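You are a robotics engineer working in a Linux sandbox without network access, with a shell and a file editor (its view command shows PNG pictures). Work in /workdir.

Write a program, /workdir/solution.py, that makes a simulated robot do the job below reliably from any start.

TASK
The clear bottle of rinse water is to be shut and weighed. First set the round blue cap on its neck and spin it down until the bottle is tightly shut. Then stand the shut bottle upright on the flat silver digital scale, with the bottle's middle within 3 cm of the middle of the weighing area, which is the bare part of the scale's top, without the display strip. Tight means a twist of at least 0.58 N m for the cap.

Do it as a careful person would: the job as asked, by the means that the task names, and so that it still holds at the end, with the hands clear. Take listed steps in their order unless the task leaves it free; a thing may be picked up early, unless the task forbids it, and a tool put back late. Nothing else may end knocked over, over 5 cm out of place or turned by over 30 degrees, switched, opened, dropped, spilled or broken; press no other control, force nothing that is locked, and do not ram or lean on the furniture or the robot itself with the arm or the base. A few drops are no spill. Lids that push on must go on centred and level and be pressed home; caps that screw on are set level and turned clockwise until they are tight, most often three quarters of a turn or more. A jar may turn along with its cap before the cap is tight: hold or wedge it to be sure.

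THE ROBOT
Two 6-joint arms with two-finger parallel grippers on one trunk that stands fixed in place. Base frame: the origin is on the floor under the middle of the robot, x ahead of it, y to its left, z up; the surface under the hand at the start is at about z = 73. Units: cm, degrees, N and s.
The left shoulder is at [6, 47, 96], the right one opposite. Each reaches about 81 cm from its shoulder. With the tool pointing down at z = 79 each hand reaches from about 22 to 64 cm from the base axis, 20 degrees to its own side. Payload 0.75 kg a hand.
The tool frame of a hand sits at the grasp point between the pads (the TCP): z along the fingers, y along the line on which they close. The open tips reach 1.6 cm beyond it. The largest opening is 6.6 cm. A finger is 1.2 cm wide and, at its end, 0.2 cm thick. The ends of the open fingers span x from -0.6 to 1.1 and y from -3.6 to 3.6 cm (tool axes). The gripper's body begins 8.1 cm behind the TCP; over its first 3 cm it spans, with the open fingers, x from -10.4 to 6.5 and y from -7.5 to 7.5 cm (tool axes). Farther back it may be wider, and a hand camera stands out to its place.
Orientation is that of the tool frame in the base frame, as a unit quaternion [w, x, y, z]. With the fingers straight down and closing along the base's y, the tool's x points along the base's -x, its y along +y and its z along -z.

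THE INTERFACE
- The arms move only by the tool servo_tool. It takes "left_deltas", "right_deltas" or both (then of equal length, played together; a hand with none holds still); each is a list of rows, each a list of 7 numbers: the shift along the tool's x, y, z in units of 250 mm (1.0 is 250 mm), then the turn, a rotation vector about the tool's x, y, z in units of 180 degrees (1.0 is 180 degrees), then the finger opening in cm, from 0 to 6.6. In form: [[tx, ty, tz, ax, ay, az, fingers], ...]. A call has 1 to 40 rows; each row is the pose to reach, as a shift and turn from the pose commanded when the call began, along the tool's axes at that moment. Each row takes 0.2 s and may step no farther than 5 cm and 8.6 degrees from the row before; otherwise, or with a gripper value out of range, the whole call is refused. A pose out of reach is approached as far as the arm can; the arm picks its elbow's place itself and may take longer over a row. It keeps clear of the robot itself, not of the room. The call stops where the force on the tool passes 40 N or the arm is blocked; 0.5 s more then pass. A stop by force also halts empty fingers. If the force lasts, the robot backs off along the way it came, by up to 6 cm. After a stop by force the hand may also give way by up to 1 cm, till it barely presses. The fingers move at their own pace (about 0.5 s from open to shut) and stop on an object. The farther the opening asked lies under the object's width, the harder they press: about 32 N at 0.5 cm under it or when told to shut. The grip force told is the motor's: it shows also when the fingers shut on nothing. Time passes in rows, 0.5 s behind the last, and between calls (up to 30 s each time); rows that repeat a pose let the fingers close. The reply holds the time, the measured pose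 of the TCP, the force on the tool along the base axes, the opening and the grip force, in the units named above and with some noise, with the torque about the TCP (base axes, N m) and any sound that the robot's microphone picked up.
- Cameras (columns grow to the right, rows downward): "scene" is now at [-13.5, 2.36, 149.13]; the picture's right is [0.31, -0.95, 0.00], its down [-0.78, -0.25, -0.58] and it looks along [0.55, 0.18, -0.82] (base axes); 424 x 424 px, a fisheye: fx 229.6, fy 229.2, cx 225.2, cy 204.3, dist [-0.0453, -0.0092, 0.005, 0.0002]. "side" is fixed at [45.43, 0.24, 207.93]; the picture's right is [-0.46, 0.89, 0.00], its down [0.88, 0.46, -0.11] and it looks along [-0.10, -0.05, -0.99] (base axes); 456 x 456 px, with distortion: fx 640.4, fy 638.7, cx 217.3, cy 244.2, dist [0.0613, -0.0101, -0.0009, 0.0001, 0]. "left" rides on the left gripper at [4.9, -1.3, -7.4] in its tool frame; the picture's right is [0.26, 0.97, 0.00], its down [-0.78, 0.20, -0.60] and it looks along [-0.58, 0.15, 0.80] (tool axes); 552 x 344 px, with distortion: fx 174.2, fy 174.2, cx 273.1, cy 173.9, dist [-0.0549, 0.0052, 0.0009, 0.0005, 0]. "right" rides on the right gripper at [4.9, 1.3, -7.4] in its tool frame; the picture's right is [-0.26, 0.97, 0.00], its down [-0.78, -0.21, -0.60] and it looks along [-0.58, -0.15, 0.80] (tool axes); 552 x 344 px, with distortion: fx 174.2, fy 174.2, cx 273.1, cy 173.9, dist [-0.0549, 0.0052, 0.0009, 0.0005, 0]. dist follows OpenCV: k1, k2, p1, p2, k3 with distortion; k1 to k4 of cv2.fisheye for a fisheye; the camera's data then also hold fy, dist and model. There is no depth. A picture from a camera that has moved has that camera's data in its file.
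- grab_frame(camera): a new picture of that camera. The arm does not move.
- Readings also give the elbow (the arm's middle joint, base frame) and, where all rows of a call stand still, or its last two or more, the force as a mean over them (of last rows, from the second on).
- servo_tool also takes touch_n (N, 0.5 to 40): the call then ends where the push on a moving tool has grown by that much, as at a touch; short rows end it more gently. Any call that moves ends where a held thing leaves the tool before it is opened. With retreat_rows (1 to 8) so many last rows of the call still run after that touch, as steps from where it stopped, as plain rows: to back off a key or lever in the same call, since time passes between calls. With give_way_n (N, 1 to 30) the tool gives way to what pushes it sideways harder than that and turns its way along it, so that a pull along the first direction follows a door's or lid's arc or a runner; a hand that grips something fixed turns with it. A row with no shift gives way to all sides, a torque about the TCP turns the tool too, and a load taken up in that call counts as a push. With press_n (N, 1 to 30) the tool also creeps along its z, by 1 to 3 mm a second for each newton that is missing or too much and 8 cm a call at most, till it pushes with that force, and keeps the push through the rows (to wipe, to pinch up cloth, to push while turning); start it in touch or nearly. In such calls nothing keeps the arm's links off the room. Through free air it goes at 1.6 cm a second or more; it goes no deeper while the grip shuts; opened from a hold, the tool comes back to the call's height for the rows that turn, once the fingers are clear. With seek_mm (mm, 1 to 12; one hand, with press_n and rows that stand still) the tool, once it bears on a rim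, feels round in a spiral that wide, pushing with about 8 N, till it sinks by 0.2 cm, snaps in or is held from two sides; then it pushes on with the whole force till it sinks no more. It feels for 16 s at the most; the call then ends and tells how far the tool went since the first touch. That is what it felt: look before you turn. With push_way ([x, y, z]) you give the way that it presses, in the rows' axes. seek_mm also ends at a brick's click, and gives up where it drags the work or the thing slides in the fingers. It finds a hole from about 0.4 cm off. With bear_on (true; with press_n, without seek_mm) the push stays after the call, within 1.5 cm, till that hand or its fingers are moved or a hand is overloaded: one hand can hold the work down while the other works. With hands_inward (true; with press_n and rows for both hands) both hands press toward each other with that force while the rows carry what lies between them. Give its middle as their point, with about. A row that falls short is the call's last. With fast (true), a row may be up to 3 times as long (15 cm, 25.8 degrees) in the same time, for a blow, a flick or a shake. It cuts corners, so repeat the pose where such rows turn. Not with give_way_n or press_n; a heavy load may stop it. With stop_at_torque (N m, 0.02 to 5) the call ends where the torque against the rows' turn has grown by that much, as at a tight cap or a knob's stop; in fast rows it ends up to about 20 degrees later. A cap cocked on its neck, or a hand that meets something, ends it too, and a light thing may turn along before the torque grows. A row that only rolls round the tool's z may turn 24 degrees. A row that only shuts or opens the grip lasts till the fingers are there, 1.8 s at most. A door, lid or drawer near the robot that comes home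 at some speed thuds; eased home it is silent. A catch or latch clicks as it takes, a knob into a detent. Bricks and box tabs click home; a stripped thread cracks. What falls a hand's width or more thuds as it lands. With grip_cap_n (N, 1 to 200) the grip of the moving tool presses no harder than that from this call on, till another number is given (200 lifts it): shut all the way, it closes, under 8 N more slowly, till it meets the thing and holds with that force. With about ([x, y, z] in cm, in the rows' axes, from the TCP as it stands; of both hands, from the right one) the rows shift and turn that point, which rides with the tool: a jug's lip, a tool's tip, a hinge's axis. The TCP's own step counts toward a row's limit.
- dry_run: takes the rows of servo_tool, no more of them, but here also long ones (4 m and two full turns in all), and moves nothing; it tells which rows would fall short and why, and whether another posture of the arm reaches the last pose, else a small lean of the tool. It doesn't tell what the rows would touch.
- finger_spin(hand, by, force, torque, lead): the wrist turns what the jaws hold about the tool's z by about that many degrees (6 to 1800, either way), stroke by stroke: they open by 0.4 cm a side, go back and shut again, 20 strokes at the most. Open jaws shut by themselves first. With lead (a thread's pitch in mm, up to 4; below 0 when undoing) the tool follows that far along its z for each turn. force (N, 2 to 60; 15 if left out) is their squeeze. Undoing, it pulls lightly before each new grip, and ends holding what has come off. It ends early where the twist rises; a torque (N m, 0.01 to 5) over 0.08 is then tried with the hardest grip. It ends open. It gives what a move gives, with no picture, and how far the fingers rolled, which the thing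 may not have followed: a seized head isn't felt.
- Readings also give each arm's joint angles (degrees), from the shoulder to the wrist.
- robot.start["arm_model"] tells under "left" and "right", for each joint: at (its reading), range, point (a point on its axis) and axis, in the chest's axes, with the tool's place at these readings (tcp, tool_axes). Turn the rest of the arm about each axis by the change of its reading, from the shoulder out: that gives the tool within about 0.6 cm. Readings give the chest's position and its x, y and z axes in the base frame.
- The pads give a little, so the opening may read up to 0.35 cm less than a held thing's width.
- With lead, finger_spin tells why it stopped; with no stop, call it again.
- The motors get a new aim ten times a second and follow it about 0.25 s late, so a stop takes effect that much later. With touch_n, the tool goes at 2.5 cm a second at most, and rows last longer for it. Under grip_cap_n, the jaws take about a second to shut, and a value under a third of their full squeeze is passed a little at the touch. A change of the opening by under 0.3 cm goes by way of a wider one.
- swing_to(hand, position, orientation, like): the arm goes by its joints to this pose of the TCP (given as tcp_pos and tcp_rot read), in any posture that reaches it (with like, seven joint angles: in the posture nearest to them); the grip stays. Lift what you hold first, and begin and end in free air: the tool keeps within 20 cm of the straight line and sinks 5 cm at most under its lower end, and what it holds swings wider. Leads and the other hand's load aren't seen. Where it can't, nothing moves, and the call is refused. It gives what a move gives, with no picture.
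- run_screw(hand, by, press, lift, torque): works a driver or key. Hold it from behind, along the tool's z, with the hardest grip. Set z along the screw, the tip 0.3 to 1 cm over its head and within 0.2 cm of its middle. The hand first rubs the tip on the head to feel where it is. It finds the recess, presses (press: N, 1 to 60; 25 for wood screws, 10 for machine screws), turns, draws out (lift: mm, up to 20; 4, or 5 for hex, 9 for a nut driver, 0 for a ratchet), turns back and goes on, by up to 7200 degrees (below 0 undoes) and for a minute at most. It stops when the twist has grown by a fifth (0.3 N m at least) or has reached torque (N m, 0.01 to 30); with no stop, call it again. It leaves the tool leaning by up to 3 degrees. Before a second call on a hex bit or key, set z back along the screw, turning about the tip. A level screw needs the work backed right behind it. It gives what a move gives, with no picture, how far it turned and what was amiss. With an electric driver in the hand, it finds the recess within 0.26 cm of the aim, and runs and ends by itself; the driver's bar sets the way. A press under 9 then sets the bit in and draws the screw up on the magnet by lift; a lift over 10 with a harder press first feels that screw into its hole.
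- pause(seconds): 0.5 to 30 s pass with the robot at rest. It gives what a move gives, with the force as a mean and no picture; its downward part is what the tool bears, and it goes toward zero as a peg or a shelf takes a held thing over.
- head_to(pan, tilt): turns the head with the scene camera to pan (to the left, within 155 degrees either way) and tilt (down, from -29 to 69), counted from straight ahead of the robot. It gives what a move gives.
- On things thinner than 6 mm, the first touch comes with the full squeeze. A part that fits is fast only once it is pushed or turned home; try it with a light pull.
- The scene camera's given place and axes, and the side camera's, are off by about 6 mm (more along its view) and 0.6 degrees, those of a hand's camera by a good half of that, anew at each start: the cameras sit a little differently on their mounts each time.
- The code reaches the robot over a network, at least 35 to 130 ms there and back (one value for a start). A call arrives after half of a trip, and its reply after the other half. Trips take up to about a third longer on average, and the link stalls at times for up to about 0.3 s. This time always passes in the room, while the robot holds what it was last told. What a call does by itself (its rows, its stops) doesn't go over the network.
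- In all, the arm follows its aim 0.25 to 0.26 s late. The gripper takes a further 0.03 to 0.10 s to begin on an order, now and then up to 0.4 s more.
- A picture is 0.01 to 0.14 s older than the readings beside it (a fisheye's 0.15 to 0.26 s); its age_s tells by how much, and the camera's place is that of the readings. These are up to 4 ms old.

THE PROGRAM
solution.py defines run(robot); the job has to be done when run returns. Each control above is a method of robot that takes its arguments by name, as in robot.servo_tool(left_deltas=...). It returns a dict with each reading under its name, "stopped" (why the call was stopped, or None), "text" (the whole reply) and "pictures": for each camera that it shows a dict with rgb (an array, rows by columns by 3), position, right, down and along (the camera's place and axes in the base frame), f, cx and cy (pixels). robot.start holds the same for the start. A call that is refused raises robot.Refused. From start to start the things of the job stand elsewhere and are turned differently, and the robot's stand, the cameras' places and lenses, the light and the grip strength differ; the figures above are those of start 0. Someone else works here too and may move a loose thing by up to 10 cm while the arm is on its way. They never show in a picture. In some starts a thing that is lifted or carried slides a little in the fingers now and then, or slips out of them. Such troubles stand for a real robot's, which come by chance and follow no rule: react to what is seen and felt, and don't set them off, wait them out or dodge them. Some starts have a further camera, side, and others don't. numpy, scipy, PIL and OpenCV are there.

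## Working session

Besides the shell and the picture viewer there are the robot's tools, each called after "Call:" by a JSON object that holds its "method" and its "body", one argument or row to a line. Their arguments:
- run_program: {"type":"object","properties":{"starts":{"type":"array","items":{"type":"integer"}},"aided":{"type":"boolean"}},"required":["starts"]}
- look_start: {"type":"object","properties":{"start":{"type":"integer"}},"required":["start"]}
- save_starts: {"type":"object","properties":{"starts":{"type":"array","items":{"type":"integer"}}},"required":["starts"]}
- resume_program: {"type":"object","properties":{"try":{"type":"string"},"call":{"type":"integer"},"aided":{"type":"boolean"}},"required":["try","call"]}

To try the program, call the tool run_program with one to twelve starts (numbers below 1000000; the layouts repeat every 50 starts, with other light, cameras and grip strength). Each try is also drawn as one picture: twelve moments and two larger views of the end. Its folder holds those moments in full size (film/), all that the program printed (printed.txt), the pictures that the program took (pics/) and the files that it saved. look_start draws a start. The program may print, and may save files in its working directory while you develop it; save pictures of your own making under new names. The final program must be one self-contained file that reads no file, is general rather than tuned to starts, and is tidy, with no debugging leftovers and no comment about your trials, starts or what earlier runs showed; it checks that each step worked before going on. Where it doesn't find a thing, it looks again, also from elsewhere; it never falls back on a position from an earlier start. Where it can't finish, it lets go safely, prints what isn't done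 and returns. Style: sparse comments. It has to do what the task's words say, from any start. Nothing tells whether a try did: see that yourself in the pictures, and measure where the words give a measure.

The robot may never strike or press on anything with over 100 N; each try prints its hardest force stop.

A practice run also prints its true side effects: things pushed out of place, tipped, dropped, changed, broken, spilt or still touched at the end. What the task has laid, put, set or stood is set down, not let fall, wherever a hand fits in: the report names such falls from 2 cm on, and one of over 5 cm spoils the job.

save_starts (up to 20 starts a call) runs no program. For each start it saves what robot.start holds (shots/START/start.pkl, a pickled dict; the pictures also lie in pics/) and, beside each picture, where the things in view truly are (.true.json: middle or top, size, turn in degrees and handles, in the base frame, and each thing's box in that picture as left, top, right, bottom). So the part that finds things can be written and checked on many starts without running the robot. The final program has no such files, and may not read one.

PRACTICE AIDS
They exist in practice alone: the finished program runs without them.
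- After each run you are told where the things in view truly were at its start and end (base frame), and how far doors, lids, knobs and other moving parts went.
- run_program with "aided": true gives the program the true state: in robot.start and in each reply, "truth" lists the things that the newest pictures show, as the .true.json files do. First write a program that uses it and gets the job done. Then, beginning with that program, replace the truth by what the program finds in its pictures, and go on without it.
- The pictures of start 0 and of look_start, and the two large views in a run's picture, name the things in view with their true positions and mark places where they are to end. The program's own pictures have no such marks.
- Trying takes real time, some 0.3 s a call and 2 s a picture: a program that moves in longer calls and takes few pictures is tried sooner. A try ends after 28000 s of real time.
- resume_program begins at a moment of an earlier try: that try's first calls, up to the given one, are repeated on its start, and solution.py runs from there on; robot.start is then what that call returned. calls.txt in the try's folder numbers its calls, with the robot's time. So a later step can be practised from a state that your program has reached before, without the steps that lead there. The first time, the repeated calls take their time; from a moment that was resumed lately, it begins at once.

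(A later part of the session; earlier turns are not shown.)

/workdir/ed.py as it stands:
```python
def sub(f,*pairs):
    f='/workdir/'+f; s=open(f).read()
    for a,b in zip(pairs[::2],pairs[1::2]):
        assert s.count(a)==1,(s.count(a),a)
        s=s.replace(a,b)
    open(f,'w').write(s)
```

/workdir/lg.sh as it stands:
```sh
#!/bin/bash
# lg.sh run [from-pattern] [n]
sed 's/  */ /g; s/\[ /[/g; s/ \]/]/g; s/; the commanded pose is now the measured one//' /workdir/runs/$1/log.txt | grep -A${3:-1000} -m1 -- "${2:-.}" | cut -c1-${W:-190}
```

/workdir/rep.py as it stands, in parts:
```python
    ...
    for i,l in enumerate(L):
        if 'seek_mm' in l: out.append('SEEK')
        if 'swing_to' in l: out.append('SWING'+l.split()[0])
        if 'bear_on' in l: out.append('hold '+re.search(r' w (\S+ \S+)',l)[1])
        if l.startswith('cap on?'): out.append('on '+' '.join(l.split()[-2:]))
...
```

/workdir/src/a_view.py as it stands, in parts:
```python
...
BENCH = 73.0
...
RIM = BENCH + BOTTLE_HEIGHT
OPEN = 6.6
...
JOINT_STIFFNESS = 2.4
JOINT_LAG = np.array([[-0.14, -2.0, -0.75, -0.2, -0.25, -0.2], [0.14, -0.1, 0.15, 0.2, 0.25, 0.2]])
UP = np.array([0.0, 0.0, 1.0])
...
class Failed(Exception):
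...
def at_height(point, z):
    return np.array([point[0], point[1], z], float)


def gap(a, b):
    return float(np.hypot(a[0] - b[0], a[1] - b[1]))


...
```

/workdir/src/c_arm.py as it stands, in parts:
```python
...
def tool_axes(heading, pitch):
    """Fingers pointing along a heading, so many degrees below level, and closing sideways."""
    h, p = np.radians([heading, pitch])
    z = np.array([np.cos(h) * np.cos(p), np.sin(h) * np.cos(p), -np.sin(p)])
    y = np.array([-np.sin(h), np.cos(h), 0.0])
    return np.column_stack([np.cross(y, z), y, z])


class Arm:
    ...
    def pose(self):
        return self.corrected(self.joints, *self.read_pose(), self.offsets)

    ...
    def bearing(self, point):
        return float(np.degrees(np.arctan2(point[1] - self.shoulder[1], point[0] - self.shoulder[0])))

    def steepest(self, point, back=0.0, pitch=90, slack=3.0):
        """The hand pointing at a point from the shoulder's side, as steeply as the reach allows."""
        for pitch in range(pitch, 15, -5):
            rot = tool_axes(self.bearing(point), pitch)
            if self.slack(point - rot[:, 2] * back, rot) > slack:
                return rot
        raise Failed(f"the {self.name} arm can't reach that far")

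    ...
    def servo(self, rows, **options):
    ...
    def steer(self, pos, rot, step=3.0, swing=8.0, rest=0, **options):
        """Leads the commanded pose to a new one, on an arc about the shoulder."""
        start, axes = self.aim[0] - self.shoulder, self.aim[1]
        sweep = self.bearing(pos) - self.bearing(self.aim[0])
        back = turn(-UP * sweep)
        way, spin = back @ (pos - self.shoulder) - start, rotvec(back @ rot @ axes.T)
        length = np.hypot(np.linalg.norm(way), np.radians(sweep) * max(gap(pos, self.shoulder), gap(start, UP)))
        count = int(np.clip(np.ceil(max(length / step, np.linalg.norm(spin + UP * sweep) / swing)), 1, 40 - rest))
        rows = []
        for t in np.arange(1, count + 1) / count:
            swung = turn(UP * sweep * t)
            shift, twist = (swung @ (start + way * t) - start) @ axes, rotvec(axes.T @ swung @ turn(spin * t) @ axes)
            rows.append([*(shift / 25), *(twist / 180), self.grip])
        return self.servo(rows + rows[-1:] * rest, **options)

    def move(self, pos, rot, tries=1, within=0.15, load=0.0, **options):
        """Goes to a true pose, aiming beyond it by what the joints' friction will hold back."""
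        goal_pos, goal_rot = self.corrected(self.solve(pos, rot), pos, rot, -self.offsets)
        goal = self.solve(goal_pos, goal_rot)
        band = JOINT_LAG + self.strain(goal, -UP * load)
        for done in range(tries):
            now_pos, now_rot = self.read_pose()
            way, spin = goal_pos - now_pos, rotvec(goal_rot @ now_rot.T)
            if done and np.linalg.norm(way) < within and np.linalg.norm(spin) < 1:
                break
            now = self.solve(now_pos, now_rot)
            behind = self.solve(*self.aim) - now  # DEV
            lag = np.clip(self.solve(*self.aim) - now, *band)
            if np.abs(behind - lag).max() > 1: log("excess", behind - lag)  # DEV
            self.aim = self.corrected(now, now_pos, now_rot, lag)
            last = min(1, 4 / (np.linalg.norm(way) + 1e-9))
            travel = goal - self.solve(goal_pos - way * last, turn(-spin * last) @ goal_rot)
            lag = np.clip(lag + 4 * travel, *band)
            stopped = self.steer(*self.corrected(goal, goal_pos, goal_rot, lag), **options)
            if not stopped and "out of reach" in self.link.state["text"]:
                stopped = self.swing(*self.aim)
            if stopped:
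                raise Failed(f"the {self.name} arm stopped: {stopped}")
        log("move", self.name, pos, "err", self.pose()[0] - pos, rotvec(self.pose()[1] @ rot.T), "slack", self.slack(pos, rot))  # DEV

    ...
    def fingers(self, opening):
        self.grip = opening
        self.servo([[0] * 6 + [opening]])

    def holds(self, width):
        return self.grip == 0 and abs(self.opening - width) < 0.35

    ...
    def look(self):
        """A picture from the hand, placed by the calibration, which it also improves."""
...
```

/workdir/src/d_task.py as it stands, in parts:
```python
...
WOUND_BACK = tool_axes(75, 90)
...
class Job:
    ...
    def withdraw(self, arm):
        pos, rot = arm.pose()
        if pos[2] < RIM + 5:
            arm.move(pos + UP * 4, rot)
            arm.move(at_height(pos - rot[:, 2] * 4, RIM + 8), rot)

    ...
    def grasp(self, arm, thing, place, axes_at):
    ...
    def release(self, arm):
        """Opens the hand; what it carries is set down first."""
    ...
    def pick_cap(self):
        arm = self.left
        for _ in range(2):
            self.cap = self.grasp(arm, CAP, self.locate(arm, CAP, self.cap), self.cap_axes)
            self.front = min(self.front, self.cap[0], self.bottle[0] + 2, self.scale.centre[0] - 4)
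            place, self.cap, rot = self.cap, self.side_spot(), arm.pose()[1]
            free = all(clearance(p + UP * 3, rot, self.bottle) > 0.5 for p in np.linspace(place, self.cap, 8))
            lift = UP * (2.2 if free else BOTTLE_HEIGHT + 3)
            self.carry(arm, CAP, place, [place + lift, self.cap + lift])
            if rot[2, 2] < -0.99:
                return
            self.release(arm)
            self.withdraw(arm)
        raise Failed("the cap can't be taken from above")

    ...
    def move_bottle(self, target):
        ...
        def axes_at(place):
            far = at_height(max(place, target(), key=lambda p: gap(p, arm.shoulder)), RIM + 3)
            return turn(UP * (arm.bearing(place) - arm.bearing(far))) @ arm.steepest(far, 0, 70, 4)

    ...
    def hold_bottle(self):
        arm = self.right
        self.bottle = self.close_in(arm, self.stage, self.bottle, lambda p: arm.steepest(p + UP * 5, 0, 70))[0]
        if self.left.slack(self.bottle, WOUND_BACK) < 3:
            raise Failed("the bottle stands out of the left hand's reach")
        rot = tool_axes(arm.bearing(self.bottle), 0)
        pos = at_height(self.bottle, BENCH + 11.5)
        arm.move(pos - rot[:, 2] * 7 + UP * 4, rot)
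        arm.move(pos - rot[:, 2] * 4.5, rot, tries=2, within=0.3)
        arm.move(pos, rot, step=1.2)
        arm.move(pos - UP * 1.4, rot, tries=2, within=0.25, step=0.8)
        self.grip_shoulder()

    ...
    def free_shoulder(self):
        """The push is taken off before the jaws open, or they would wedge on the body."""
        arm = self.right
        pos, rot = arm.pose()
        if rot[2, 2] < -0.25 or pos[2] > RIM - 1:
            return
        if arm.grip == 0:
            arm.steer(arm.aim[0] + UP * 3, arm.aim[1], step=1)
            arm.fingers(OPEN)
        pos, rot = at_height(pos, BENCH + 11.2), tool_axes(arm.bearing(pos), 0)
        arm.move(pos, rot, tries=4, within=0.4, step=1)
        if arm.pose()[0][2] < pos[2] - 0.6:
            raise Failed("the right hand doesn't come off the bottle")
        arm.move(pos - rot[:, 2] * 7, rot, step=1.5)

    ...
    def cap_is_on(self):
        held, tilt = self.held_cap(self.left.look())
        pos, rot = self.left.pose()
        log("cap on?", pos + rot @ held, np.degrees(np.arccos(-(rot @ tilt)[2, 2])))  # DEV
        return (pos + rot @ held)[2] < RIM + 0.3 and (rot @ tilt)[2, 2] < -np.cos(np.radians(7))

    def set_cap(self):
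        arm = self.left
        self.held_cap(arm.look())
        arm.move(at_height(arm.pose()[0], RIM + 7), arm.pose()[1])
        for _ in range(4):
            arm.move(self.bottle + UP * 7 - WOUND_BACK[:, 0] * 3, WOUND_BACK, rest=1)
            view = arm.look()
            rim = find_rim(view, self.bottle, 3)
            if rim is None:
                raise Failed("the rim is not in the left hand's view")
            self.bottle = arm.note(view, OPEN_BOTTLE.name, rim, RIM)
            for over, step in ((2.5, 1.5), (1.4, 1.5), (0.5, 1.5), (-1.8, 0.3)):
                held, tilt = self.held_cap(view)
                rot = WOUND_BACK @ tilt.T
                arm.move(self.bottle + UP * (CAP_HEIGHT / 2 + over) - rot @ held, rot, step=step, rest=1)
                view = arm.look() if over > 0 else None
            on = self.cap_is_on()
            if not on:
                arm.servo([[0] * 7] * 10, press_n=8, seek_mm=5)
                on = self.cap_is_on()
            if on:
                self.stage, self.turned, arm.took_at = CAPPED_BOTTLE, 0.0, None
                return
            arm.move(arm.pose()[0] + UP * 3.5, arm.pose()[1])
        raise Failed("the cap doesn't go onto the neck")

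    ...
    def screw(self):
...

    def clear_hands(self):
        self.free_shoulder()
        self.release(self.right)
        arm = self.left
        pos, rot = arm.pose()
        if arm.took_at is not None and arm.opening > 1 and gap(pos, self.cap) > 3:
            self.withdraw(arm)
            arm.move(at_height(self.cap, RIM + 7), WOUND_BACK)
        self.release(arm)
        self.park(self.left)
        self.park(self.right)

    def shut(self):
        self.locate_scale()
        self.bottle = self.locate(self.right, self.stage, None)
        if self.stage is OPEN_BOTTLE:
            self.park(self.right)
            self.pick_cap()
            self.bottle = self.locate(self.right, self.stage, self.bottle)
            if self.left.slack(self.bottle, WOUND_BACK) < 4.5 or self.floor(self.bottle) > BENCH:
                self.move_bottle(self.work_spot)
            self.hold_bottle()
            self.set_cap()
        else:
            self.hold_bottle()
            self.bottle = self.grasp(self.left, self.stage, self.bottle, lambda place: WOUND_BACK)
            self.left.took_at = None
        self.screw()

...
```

```bash
cd /workdir && W=170 ./lg.sh 015_start0 "twists" 8; W=170 ./lg.sh 015_start0 "#148" 14;  W=170 ./lg.sh 015_start1 "bear_on" 26 | grep -v "^move"; W=170 ./lg.sh 015_start33 "bear_on" 26 | grep -v "^move"
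```

```text
twists 415.1 [0. 0.62 0.75 0.8 0.94 1.]
 #104 t143.2 l [44.45 10.63 87.35] j6 105.5 F [-20.3, 17.4, -12.8] Mz 0.11 w 4.55 31.8 | 6.5 -0.18 15.4 
#105 pic right T[44.4, 10.7, 85.9] y-93.0 t0 T[44.4, 10.6, 79.8] y-25.0 t0
 #106 t144.8 r [44.17 10.99 82.57] j6 -3.7 F [9.5, 16.5, -4.2] Mz -0.15 w 6.5 29.0 | 4.55 0.01 -7.1 
 #107 t145.6 r [44.09 10.92 82.33] j6 -4.1 F [7.5, 10.9, -2.0] Mz 0.12 w 6.6 0.7 | 4.55 -0.02 -7.0 
 #108 t146.6 r [44.11 10.97 82.26] j6 -4.5 F [10.9, 17.3, -11.7] Mz 0.05 w 6.6 0.2 | 4.55 -0.05 -6.4 
excess [0.01 -1.41 0.07 0.27 -0.27 -0.02]
 #109 t147.6 r [44.08 10.92 82.29] j6 -5.3 F [13.3, 21.4, -17.6] Mz 0.16 w 6.6 0.0 | 4.55 -0.08 -5.1 
excess [0. -1.29 0. 0. -0.7 0.23]
 #148 t186.6 r [42.6 9.16 88.82] j6 -4.8 F [-14.3, -22.4, 0.4] Mz -0.02 w 6.6 0.2 | 6.6 0.05 0.2 stops so far: 4, the hardest at 40 N
move right [42.74 9.24 89.35] err [-0.13 -0.09 -0.53] [-0.3 0.43 0.09] slack 5.53
 #149 t188.2 r [42.91 9.35 86.03] j6 -4.7 F [4.3, 5.5, 6.1] Mz 0.0 w 6.6 0.1 | 6.6 0.0 -1.0 stops so far: 4, the hardest at 40 N
 #150 t189.4 r [42.65 9.12 85.6] j6 -4.5 F [6.0, 8.3, -4.0] Mz -0.01 w 6.6 0.0 | 6.6 0.06 -0.3 stops so far: 4, the hardest at 40 N
 #151 t190.5 r [42.67 9.13 85.65] j6 -4.3 F [10.1, 13.6, -4.7] Mz -0.07 w 6.6 0.0 | 6.6 0.01 -0.5 stops so far: 4, the hardest at 40 N
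move right [42.74 9.24 86.35] err [-0.06 -0.11 -0.7] [-0.7 0.17 -0.02] slack 5.93
 #152 t192.0 r [42.64 9.19 85.66] j6 -4.3 F [14.1, 21.1, 0.0] Mz -0.04 w 4.58 31.9 | 6.6 0.02 1.0 stops so far: 4, the hardest at 40 N
 #153 t193.0 r [42.49 9.01 85.75] j6 -4.4 F [-3.6, -4.9, -8.3] Mz 0.04 w 4.58 32.3 | 6.6 0.01 -1.7 stops so far: 4, the hardest at 40 N
 #154 t193.8 r [42.62 9.19 86.11] j6 -4.8 F [10.1, 16.8, -14.0] Mz -0.02 w 4.58 32.1 | 6.6 0.08 -1.2 stops so far: 4, the hardest at 40 N
move right [42.64 9.19 86.86] err [-0.02 0. -0.75] [-0.61 0.16 0.4] slack 5.82
excess [0. -1.01 0. -0.2 -0.13 0.28]
 #155 t194.8 r [42.72 8.56 85.69] j6 -4.7 F [-14.1, -23.3, -2.1] Mz -0.02 w 4.58 31.5 | 6.6 -0.03 2.0 stopped in row 2 (right hand): the force on the tool passed its limi
TROUBLE the right arm stopped: stopped in row 2 (right hand): the force on the tool passed its limit at 40 N (the readings are from after the stop)
#156 pic left T[43.4, 8.7, 85.9] y-95.0 t1 T[43.4, 8.6, 79.8] y-27.0 t1
#157 pic right T[43.4, 8.7, 85.9] y-95.0 t1 T[43.4, 8.6, 79.8] y-27.0 t1
 #33 t45.4 r {'press_n': 10, 'push_way': [1, 0, 0], 'bear_on': True} [35.2 2.46 82.67] j6 2.9 F [-5.2, -11.6, 17.5] Mz 0.16 w 6.56 32.8 | 4.48 -0.04 1.8 
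#34 pic left T[36.0, 30.1, 76.5] y-73.0 t0 T[34.6, 2.9, 79.8] y98.0 t0
held [0.35 -0.15 0.64] 0.7 0.97
 #35 t47.5 l [36.33 30.15 93.8] j6 92.5 F [-0.1, -0.4, -8.5] Mz 0.03 w 4.48 33.3 | 6.56 0.12 16.5 
 #36 t50.3 l [35.73 5.05 93.56] j6 127.7 F [-12.1, 18.2, -4.1] Mz -0.04 w 4.48 32.9 | 6.56 0.05 17.1 
#37 pic left T[35.1, 5.0, 93.0] y-64.0 t0 T[34.6, 2.9, 79.8] y98.0 t0
note left open bottle raw [35.29 2.73 86.28] now [35.29 2.74 86.46] [35.29 2.71 86.6] T[34.6, 2.9, 79.8] y98.0 t0 [-0.61 -0.07 0.01 1.75 -1.28 2.31] [0.03 0.29 -0.03 0.13
held [0.4 -0.13 0.68] 0.51 1.0
 #38 t52.1 l [35.29 3.04 91.12] j6 129.4 F [-10.1, 16.5, -1.2] Mz -0.03 w 4.48 32.8 | 6.56 0.11 16.0 
#39 pic left T[34.7, 2.9, 90.4] y-64.0 t0 T[34.6, 2.9, 79.8] y98.0 t0
held [0.35 -0.18 0.65] 0.57 1.0
 #40 t53.7 l [35.38 2.85 89.94] j6 129.3 F [2.9, -2.7, 5.8] Mz 0.04 w 4.48 33.2 | 6.56 0.08 16.7 
#41 pic left T[34.8, 2.8, 89.2] y-64.0 t0 T[34.6, 3.0, 79.8] y98.0 t0
held [0.36 -0.15 0.71] 0.43 1.0
 #42 t55.0 l [35.4 2.9 88.95] j6 128.8 F [1.8, -3.7, 6.5] Mz 0.03 w 4.48 33.0 | 6.56 0.09 16.0 
#43 pic left T[34.8, 2.8, 88.2] y-64.0 t0 T[34.6, 3.0, 79.8] y98.0 t0
held [0.36 -0.15 0.67] 0.47 1.0
 #44 t58.0 l [35.44 2.9 88.6] j6 128.6 F [5.1, -7.3, 28.7] Mz -0.08 w 4.47 33.0 | 6.56 0.16 17.7 
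#45 pic left T[34.9, 2.8, 87.9] y-64.0 t1 T[34.7, 3.0, 79.8] y98.0 t0
held [0.34 -0.18 0.65] -0.93 1.0
cap on? [35.53 2.51 87.96] 0.99
 #46 t61.9 r {'press_n': 10, 'push_way': [1, 0, 0], 'bear_on': True} [35.54 3.8 82.94] j6 0.8 F [-6.1, -10.6, 17.3] Mz -0.1 w 6.59 31.7 | 4.55 0.0 -5.5 
#47 pic left T[33.7, 30.3, 76.7] y-72.0 t0 T[34.3, 3.8, 79.8] y-59.0 t0
held [0.36 0.01 0.55] 0.15 0.86
 #48 t64.0 l [33.91 30.41 93.8] j6 42.5 F [-0.7, 0.5, -9.7] Mz 0.03 w 4.55 32.6 | 6.59 -0.07 15.9 
 #49 t66.8 l [36.39 6.35 93.69] j6 127.4 F [-13.3, 19.9, -4.5] Mz -0.05 w 4.55 33.3 | 6.59 -0.03 16.5 
#50 pic left T[36.3, 6.4, 93.0] y-10.0 t1 T[34.3, 3.9, 79.8] y-59.0 t0
note left open bottle raw [34.31 3.86 86.34] now [34.24 3.89 86.42] [34.26 3.86 86.6] T[34.3, 3.9, 79.8] y-59.0 t0 [-1.31 -0.13 -0.06 3.16 0.89 0.68] [-0.02 -0.06 -0.08 -
held [0.21 0. 0.57] -0.79 1.0
 #51 t68.8 l [34.34 3.89 90.99] j6 131.0 F [4.3, -5.5, 5.8] Mz -0.04 w 4.55 32.6 | 6.59 -0.03 14.8 
#52 pic left T[34.3, 3.8, 90.3] y-9.0 t0 T[34.3, 3.9, 79.8] y-58.0 t0
held [0.24 0.05 0.59] -0.63 1.0
 #53 t70.2 l [34.13 3.92 89.76] j6 130.2 F [2.5, -6.3, 4.8] Mz 0.05 w 4.55 32.7 | 6.59 0.0 16.8 
#54 pic left T[34.1, 3.9, 89.1] y-10.0 t1 T[34.3, 3.9, 79.8] y-58.0 t0
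held [0.23 0.04 0.58] -0.59 1.0
 #55 t71.6 l [34.33 4.07 88.94] j6 130.4 F [2.7, -6.2, 5.2] Mz -0.01 w 4.55 32.7 | 6.59 -0.01 15.7 
#56 pic left T[34.3, 4.2, 88.3] y-10.0 t1 T[34.3, 3.9, 79.8] y-58.0 t0
held [0.22 -0. 0.59] -0.45 1.0
 #57 t74.5 l [34.44 3.97 87.64] j6 130.7 F [2.8, -5.7, 15.0] Mz 0.13 w 4.55 32.7 | 6.59 0.04 18.5 
#58 pic left T[34.4, 4.1, 87.0] y-9.0 t12 T[34.4, 3.9, 79.8] y-59.0 t0
held [0.08 0.05 0.6] 9.69 1.0
cap on? [34.39 3.85 87.05] 10.48
```

```bash
cd /workdir && for s in 1 3 33; do W=150 ./lg.sh 015_start$s "twists" 12 | grep -v "^move" | tail -n +4 | head -7; echo; done; grep -h "^excess" runs/015*/log.txt | wc -l; W=170 ./lg.sh 015_start33 "off centre" 60 | grep -v "^move" | tail -n +7 | head -24
```

```text
 #92 t135.8 r [34.2 3.09 82.67] j6 3.5 F [7.2, 14.1, -10.4] Mz -0.22 w 6.54 32.7 | 4.56 0.09 -7.0 
 #93 t136.6 r [34.19 3.06 82.67] j6 3.5 F [4.3, 13.7, -6.7] Mz -0.16 w 6.6 0.6 | 4.56 0.1 -7.8 
excess [-0. -1.06 0.33 0. -0.14 0.]
 #94 t137.6 r [34.25 3.11 82.71] j6 3.2 F [6.8, 12.5, -15.6] Mz 0.06 w 6.6 0.0 | 4.56 0.04 -6.9 
excess [-0.19 -1.06 0. -0.36 -0.34 -0.15]
 #95 t138.6 r [34.64 3.14 83.91] j6 2.5 F [-0.2, -0.1, -8.4] Mz 0.06 w 6.6 0.1 | 4.56 0.06 -6.5 
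 #96 t139.4 r [34.67 3.19 84.17] j6 2.6 F [-2.3, -3.3, -9.5] Mz 0.07 w 6.6 0.1 | 4.56 0.05 -6.1 

 #110 t147.5 r [40.41 7.22 82.72] j6 -2.0 F [9.3, 14.2, -5.9] Mz -0.07 w 6.4 26.9 | 4.59 -0.1 0.2 
 #111 t148.7 r [40.33 7.06 82.41] j6 -2.3 F [5.8, 9.6, -5.4] Mz -0.12 w 6.59 0.3 | 4.59 -0.05 -0.6 
 #112 t149.7 r [40.45 7.24 82.31] j6 -3.6 F [7.0, 10.5, -12.8] Mz 0.01 w 6.59 0.1 | 4.59 0.03 0.6 
excess [-0.08 -1.48 0. -0.12 0. 0.42]
 #113 t150.9 r [40.6 7.5 83.76] j6 -2.9 F [3.7, 6.5, -10.7] Mz -0.05 w 6.59 0.3 | 4.59 0.01 -0.2 
 #114 t151.7 r [40.69 7.53 84.13] j6 -3.1 F [0.9, -1.5, -8.8] Mz 0.11 w 6.59 0.0 | 4.59 -0.02 0.4 
 #115 t153.3 r [36.91 1.78 84.54] j6 -2.9 F [5.5, 9.4, -12.8] Mz -0.1 w 6.59 0.1 | 4.59 0.01 0.9 

 #107 t152.9 r [35.09 3.97 82.93] j6 0.7 F [5.9, 16.2, -10.0] Mz -0.13 w 6.59 31.8 | 4.59 0.09 0.1 
 #108 t153.7 r [35.06 3.93 82.93] j6 0.6 F [8.1, 14.9, -8.4] Mz 0.22 w 6.59 0.3 | 4.59 -0.06 -1.0 
 #109 t154.7 r [35.21 4.11 82.91] j6 0.7 F [5.2, 9.7, -12.9] Mz 0.19 w 6.59 0.7 | 4.59 -0.01 -0.3 
excess [0. -1.06 0. 0.19 0. 0.26]
 #110 t155.8 r [35.67 4.07 83.93] j6 1.7 F [5.6, 10.8, -11.6] Mz 0.08 w 6.59 0.1 | 4.59 -0.01 0.2 
 #111 t156.6 r [35.58 4.13 84.29] j6 1.3 F [-3.7, -5.0, -2.0] Mz -0.13 w 6.59 0.0 | 4.59 -0.01 -0.5 
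 #112 t158.2 r [32.2 -1.6 84.24] j6 0.6 F [5.7, 8.6, -12.7] Mz 0.1 w 6.59 0.2 | 4.59 -0.01 -0.3 

40
excess [-0.1 -1.03 1.18 -0.09 -0.77 0.22]
 #125 t176.9 r [35.38 4.04 89.5] j6 1.1 F [11.3, 22.3, -1.9] Mz 0.01 w 6.59 0.1 | 6.59 0.03 0.3 
 #126 t178.9 r [35.44 4.09 87.1] j6 0.8 F [2.1, 3.7, 6.1] Mz -0.02 w 6.59 0.2 | 6.59 0.02 -0.9 
excess [0. 1.16 0. 0. 0.21 0.]
 #127 t179.8 r [35.22 3.94 85.97] j6 1.2 F [-8.7, -16.8, 0.4] Mz 0.07 w 6.59 0.0 | 6.59 0.03 -0.7 
 #128 t180.6 r [35.29 4.12 86.12] j6 1.2 F [-10.4, -19.0, 0.3] Mz 0.01 w 6.59 0.0 | 6.59 0.02 -0.5 
 #129 t182.1 r [35.32 4.14 86.12] j6 1.2 F [-10.1, -19.3, -0.2] Mz 0.05 w 4.55 32.8 | 6.59 0.02 -0.7 
 #130 t183.3 r [35.22 3.88 86.23] j6 1.2 F [-2.6, -3.5, -12.9] Mz 0.01 w 4.55 33.4 | 6.59 0.03 -0.6 
 #131 t184.1 r [35.27 4.01 87.12] j6 1.2 F [0.3, 0.2, -13.5] Mz 0.0 w 4.55 32.9 | 6.59 0.08 -0.7 
 #132 t186.8 r [37.14 -8.27 87.85] j6 0.4 F [12.2, 16.8, -8.4] Mz -0.04 w 4.55 32.8 | 6.59 0.04 -1.1 
 #133 t187.6 r [37.24 -8.77 87.56] j6 0.6 F [8.6, 12.1, -4.8] Mz -0.03 w 4.55 33.0 | 6.59 0.03 -1.0 
 #134 t188.6 r [37.16 -8.58 89.34] j6 1.6 F [-0.7, -1.7, -13.4] Mz 0.07 w 4.55 32.6 | 6.59 0.01 -1.5 
 #135 t191.7 r [39.41 -24.14 89.49] j6 0.5 F [13.5, 10.7, -7.4] Mz -0.01 w 4.55 33.3 | 6.59 0.02 -1.4 
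#136 pic scene T[38.6, -24.1, 89.3] y-110.0 t1 T[38.7, -24.0, 83.2] y-84.0 t1
scale [39.4 -24.53 74.8] 0.8 T[39.3, -25.2, 74.8] y-90.0 tNone
#137 pic right T[38.6, -24.1, 89.3] y-110.0 t1 T[38.6, -24.0, 83.2] y-84.0 t1
 #138 t195.2 r [39.4 -24.22 87.96] j6 0.2 F [2.3, 1.5, 6.2] Mz 0.05 w 4.55 33.6 | 6.59 0.03 -1.2 
 #139 t196.2 r [39.4 -24.2 87.95] j6 0.2 F [-2.1, -1.4, 3.8] Mz -0.01 w 6.55 0.1 | 6.59 0.01 -1.6 
 #140 t197.3 r [39.59 -24.09 92.13] j6 1.1 F [-0.3, -0.5, -9.0] Mz 0.02 w 6.55 0.0 | 6.59 0.05 -1.2 
 #141 t198.1 r [38.43 -24.85 94.72] j6 0.5 F [10.6, 8.6, -1.5] Mz -0.02 w 6.55 0.0 | 6.59 -0.02 0.0 
 #142 t199.3 r [37.96 -36.38 96.75] j6 0.2 F [0.1, 0.8, -8.8] Mz -0.02 w 6.55 0.0 | 6.59 -0.01 -1.8 
#143 pic scene T[38.7, -23.9, 87.7] y-110.0 t0 T[38.7, -23.9, 81.6] y-84.0 t0
scale [39.37 -24.42 74.8] 0.81 T[39.3, -25.2, 74.8] y-90.0 tNone
 #144 t201.7 r [38.16 -24.41 100.04] j6 0.5 F [-11.2, -9.7, -5.7] Mz 0.05 w 6.55 0.0 | 6.59 0.05 -1.3 
```

```bash
cd /workdir && python3 - <<'EOF'
from ed import sub
sub('src/a_view.py','[[-0.14, -2.0, -0.75, -0.2, -0.25, -0.2], [0.14, -0.1, 0.15, 0.2, 0.25, 0.2]]','[[-0.14, -2.15, -0.85, -0.2, -0.25, -0.2], [0.14, -0.1, 0.2, 0.2, 0.25, 0.2]]')
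sub('src/c_arm.py',
'def steepest(self, point, back=0.0, pitch=90, slack=3.0):','def steepest(self, point, back=0.0, pitch=70, slack=5.0):',
'rot) > slack:\n','rot) > (slack if pitch > 40 else 2):\n',
'''1, 40 - rest))
        rows = []
        for t in np.arange(1, count + 1) / count:
''','''1, 38 - rest))
        pace = np.convolve(np.ones(count), np.ones(min(count, 3)))
        rows = []
        for t in np.cumsum(pace) / pace.sum():
''',
'within=0.15, load=0.0, **options):','within=0.15, load=0.0, step=3.0, rest=0):',
'''        for done in range(tries):
''','''        done = stops = 0
        while done < tries:
''',
'goal_rot, lag), **options)','goal_rot, lag), step / 2 ** stops, rest=rest)',
'''            if stopped:
                raise Failed(f"the {self.name} arm stopped: {stopped}")
''','''            # Near full stretch, friction alone can read as a force over the limit; a slower pace lessens it.
            done, stops = done + (not stopped), stops + bool(stopped)
            if stopped and ("force" not in stopped or stops > 2):
                raise Failed(f"the {self.name} arm {stopped}")
''')
sub('src/d_task.py',
'self.cap[0], self.bottle[0] + 2, self.scale.centre[0] - 4)','self.cap[0], self.bottle[0] + 1, self.scale.centre[0] - 6.5)',
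'arm.steepest(far, 0, 70, 4)','arm.steepest(far, slack=9)',
'arm.steepest(p + UP * 5, 0, 70)','arm.steepest(p + UP * 5)',
'''        """The push is taken off before the jaws open, or they would wedge on the body."""
        arm = self.right
        pos, rot = arm.pose()
        if rot[2, 2] < -0.25 or pos[2] > RIM - 1:
            return
        if arm.grip == 0:
            arm.steer(arm.aim[0] + UP * 3, arm.aim[1], step=1)
            arm.fingers(OPEN)
        pos, rot = at_height(pos, BENCH + 11.2), tool_axes(arm.bearing(pos), 0)
        arm.move(pos, rot, tries=4, within=0.4, step=1)
''','''        """Even open, the jaws stick on the shoulder, so the left hand holds the bottle down as they rise."""
        arm = self.right
        pos, rot = arm.pose()
        if rot[2, 2] < -0.25 or pos[2] > RIM - 1:
            return
        if pos[2] < BENCH + 10.5:
            if not self.left_on_top():
                self.empty_left()
                self.take_top()
            self.left.servo([[0] * 7] * 6, press_n=10, bear_on=True)
        if arm.grip == 0:
            arm.steer(arm.aim[0] + UP * 4.5, arm.aim[1], step=1)
        arm.grip = OPEN
        pos, rot = at_height(pos, BENCH + 11.2), tool_axes(arm.bearing(pos), 0)
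        arm.move(pos, rot, tries=6, within=0.4, step=1)
''',
'''            for over, step in ((2.5, 1.5), (1.4, 1.5), (0.5, 1.5), (-1.8, 0.3)):
''','''            for over, tries in ((2.5, 1), (1.4, 1), (0.5, 3)):
''',
'''rot, step=step, rest=1)
                view = arm.look() if over > 0 else None
            on = self.cap_is_on()
            if not on:
                arm.servo([[0] * 7] * 10, press_n=8, seek_mm=5)
                on = self.cap_is_on()
            if on:
''','''rot, tries, step=1.5, rest=1)
                view = arm.look() if over > 1 else None
            arm.servo([[0] * 7] * 10, press_n=8, seek_mm=5)
            if self.cap_is_on():
''',
'''    def clear_hands(self):
        self.free_shoulder()
        self.release(self.right)
        arm = self.left
        pos, rot = arm.pose()
        if arm.took_at is not None and arm.opening > 1 and gap(pos, self.cap) > 3:
            self.withdraw(arm)
            arm.move(at_height(self.cap, RIM + 7), WOUND_BACK)
        self.release(arm)
''','''    def left_on_top(self):
        return self.left.took_at is None and self.left.holds(self.stage.width)

    def take_top(self):
        self.withdraw(self.left)
        self.bottle = self.grasp(self.left, self.stage, self.bottle, lambda place: WOUND_BACK)
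        self.left.took_at = None

    def empty_left(self):
        arm = self.left
        if arm.took_at is not None and arm.opening > 1 and gap(arm.pose()[0], self.cap) > 3:
            self.withdraw(arm)
            arm.move(at_height(self.cap, RIM + 7), WOUND_BACK)
        self.release(arm)

    def clear_hands(self):
        self.free_shoulder()
        self.release(self.right)
        self.empty_left()
''',
'''            self.bottle = self.grasp(self.left, self.stage, self.bottle, lambda place: WOUND_BACK)
            self.left.took_at = None
        self.screw()''','''            self.take_top()
        self.screw()''')
EOF
python3 - <<'EOF'
from ed import sub
sub('rep.py',"        if 'seek_mm' in l: out.append('SEEK')\n","        if 'passed its limit' in l and not l.startswith('TR'): out.append('FSTOP'+l.split()[0])\n        if 'left the tool' in l and not l.startswith('TR'): out.append('SLIP'+l.split()[0])\n","if 'bear_on' in l:","if 'push_way' in l:")
EOF
./build.sh
```

```text
(no output)
```

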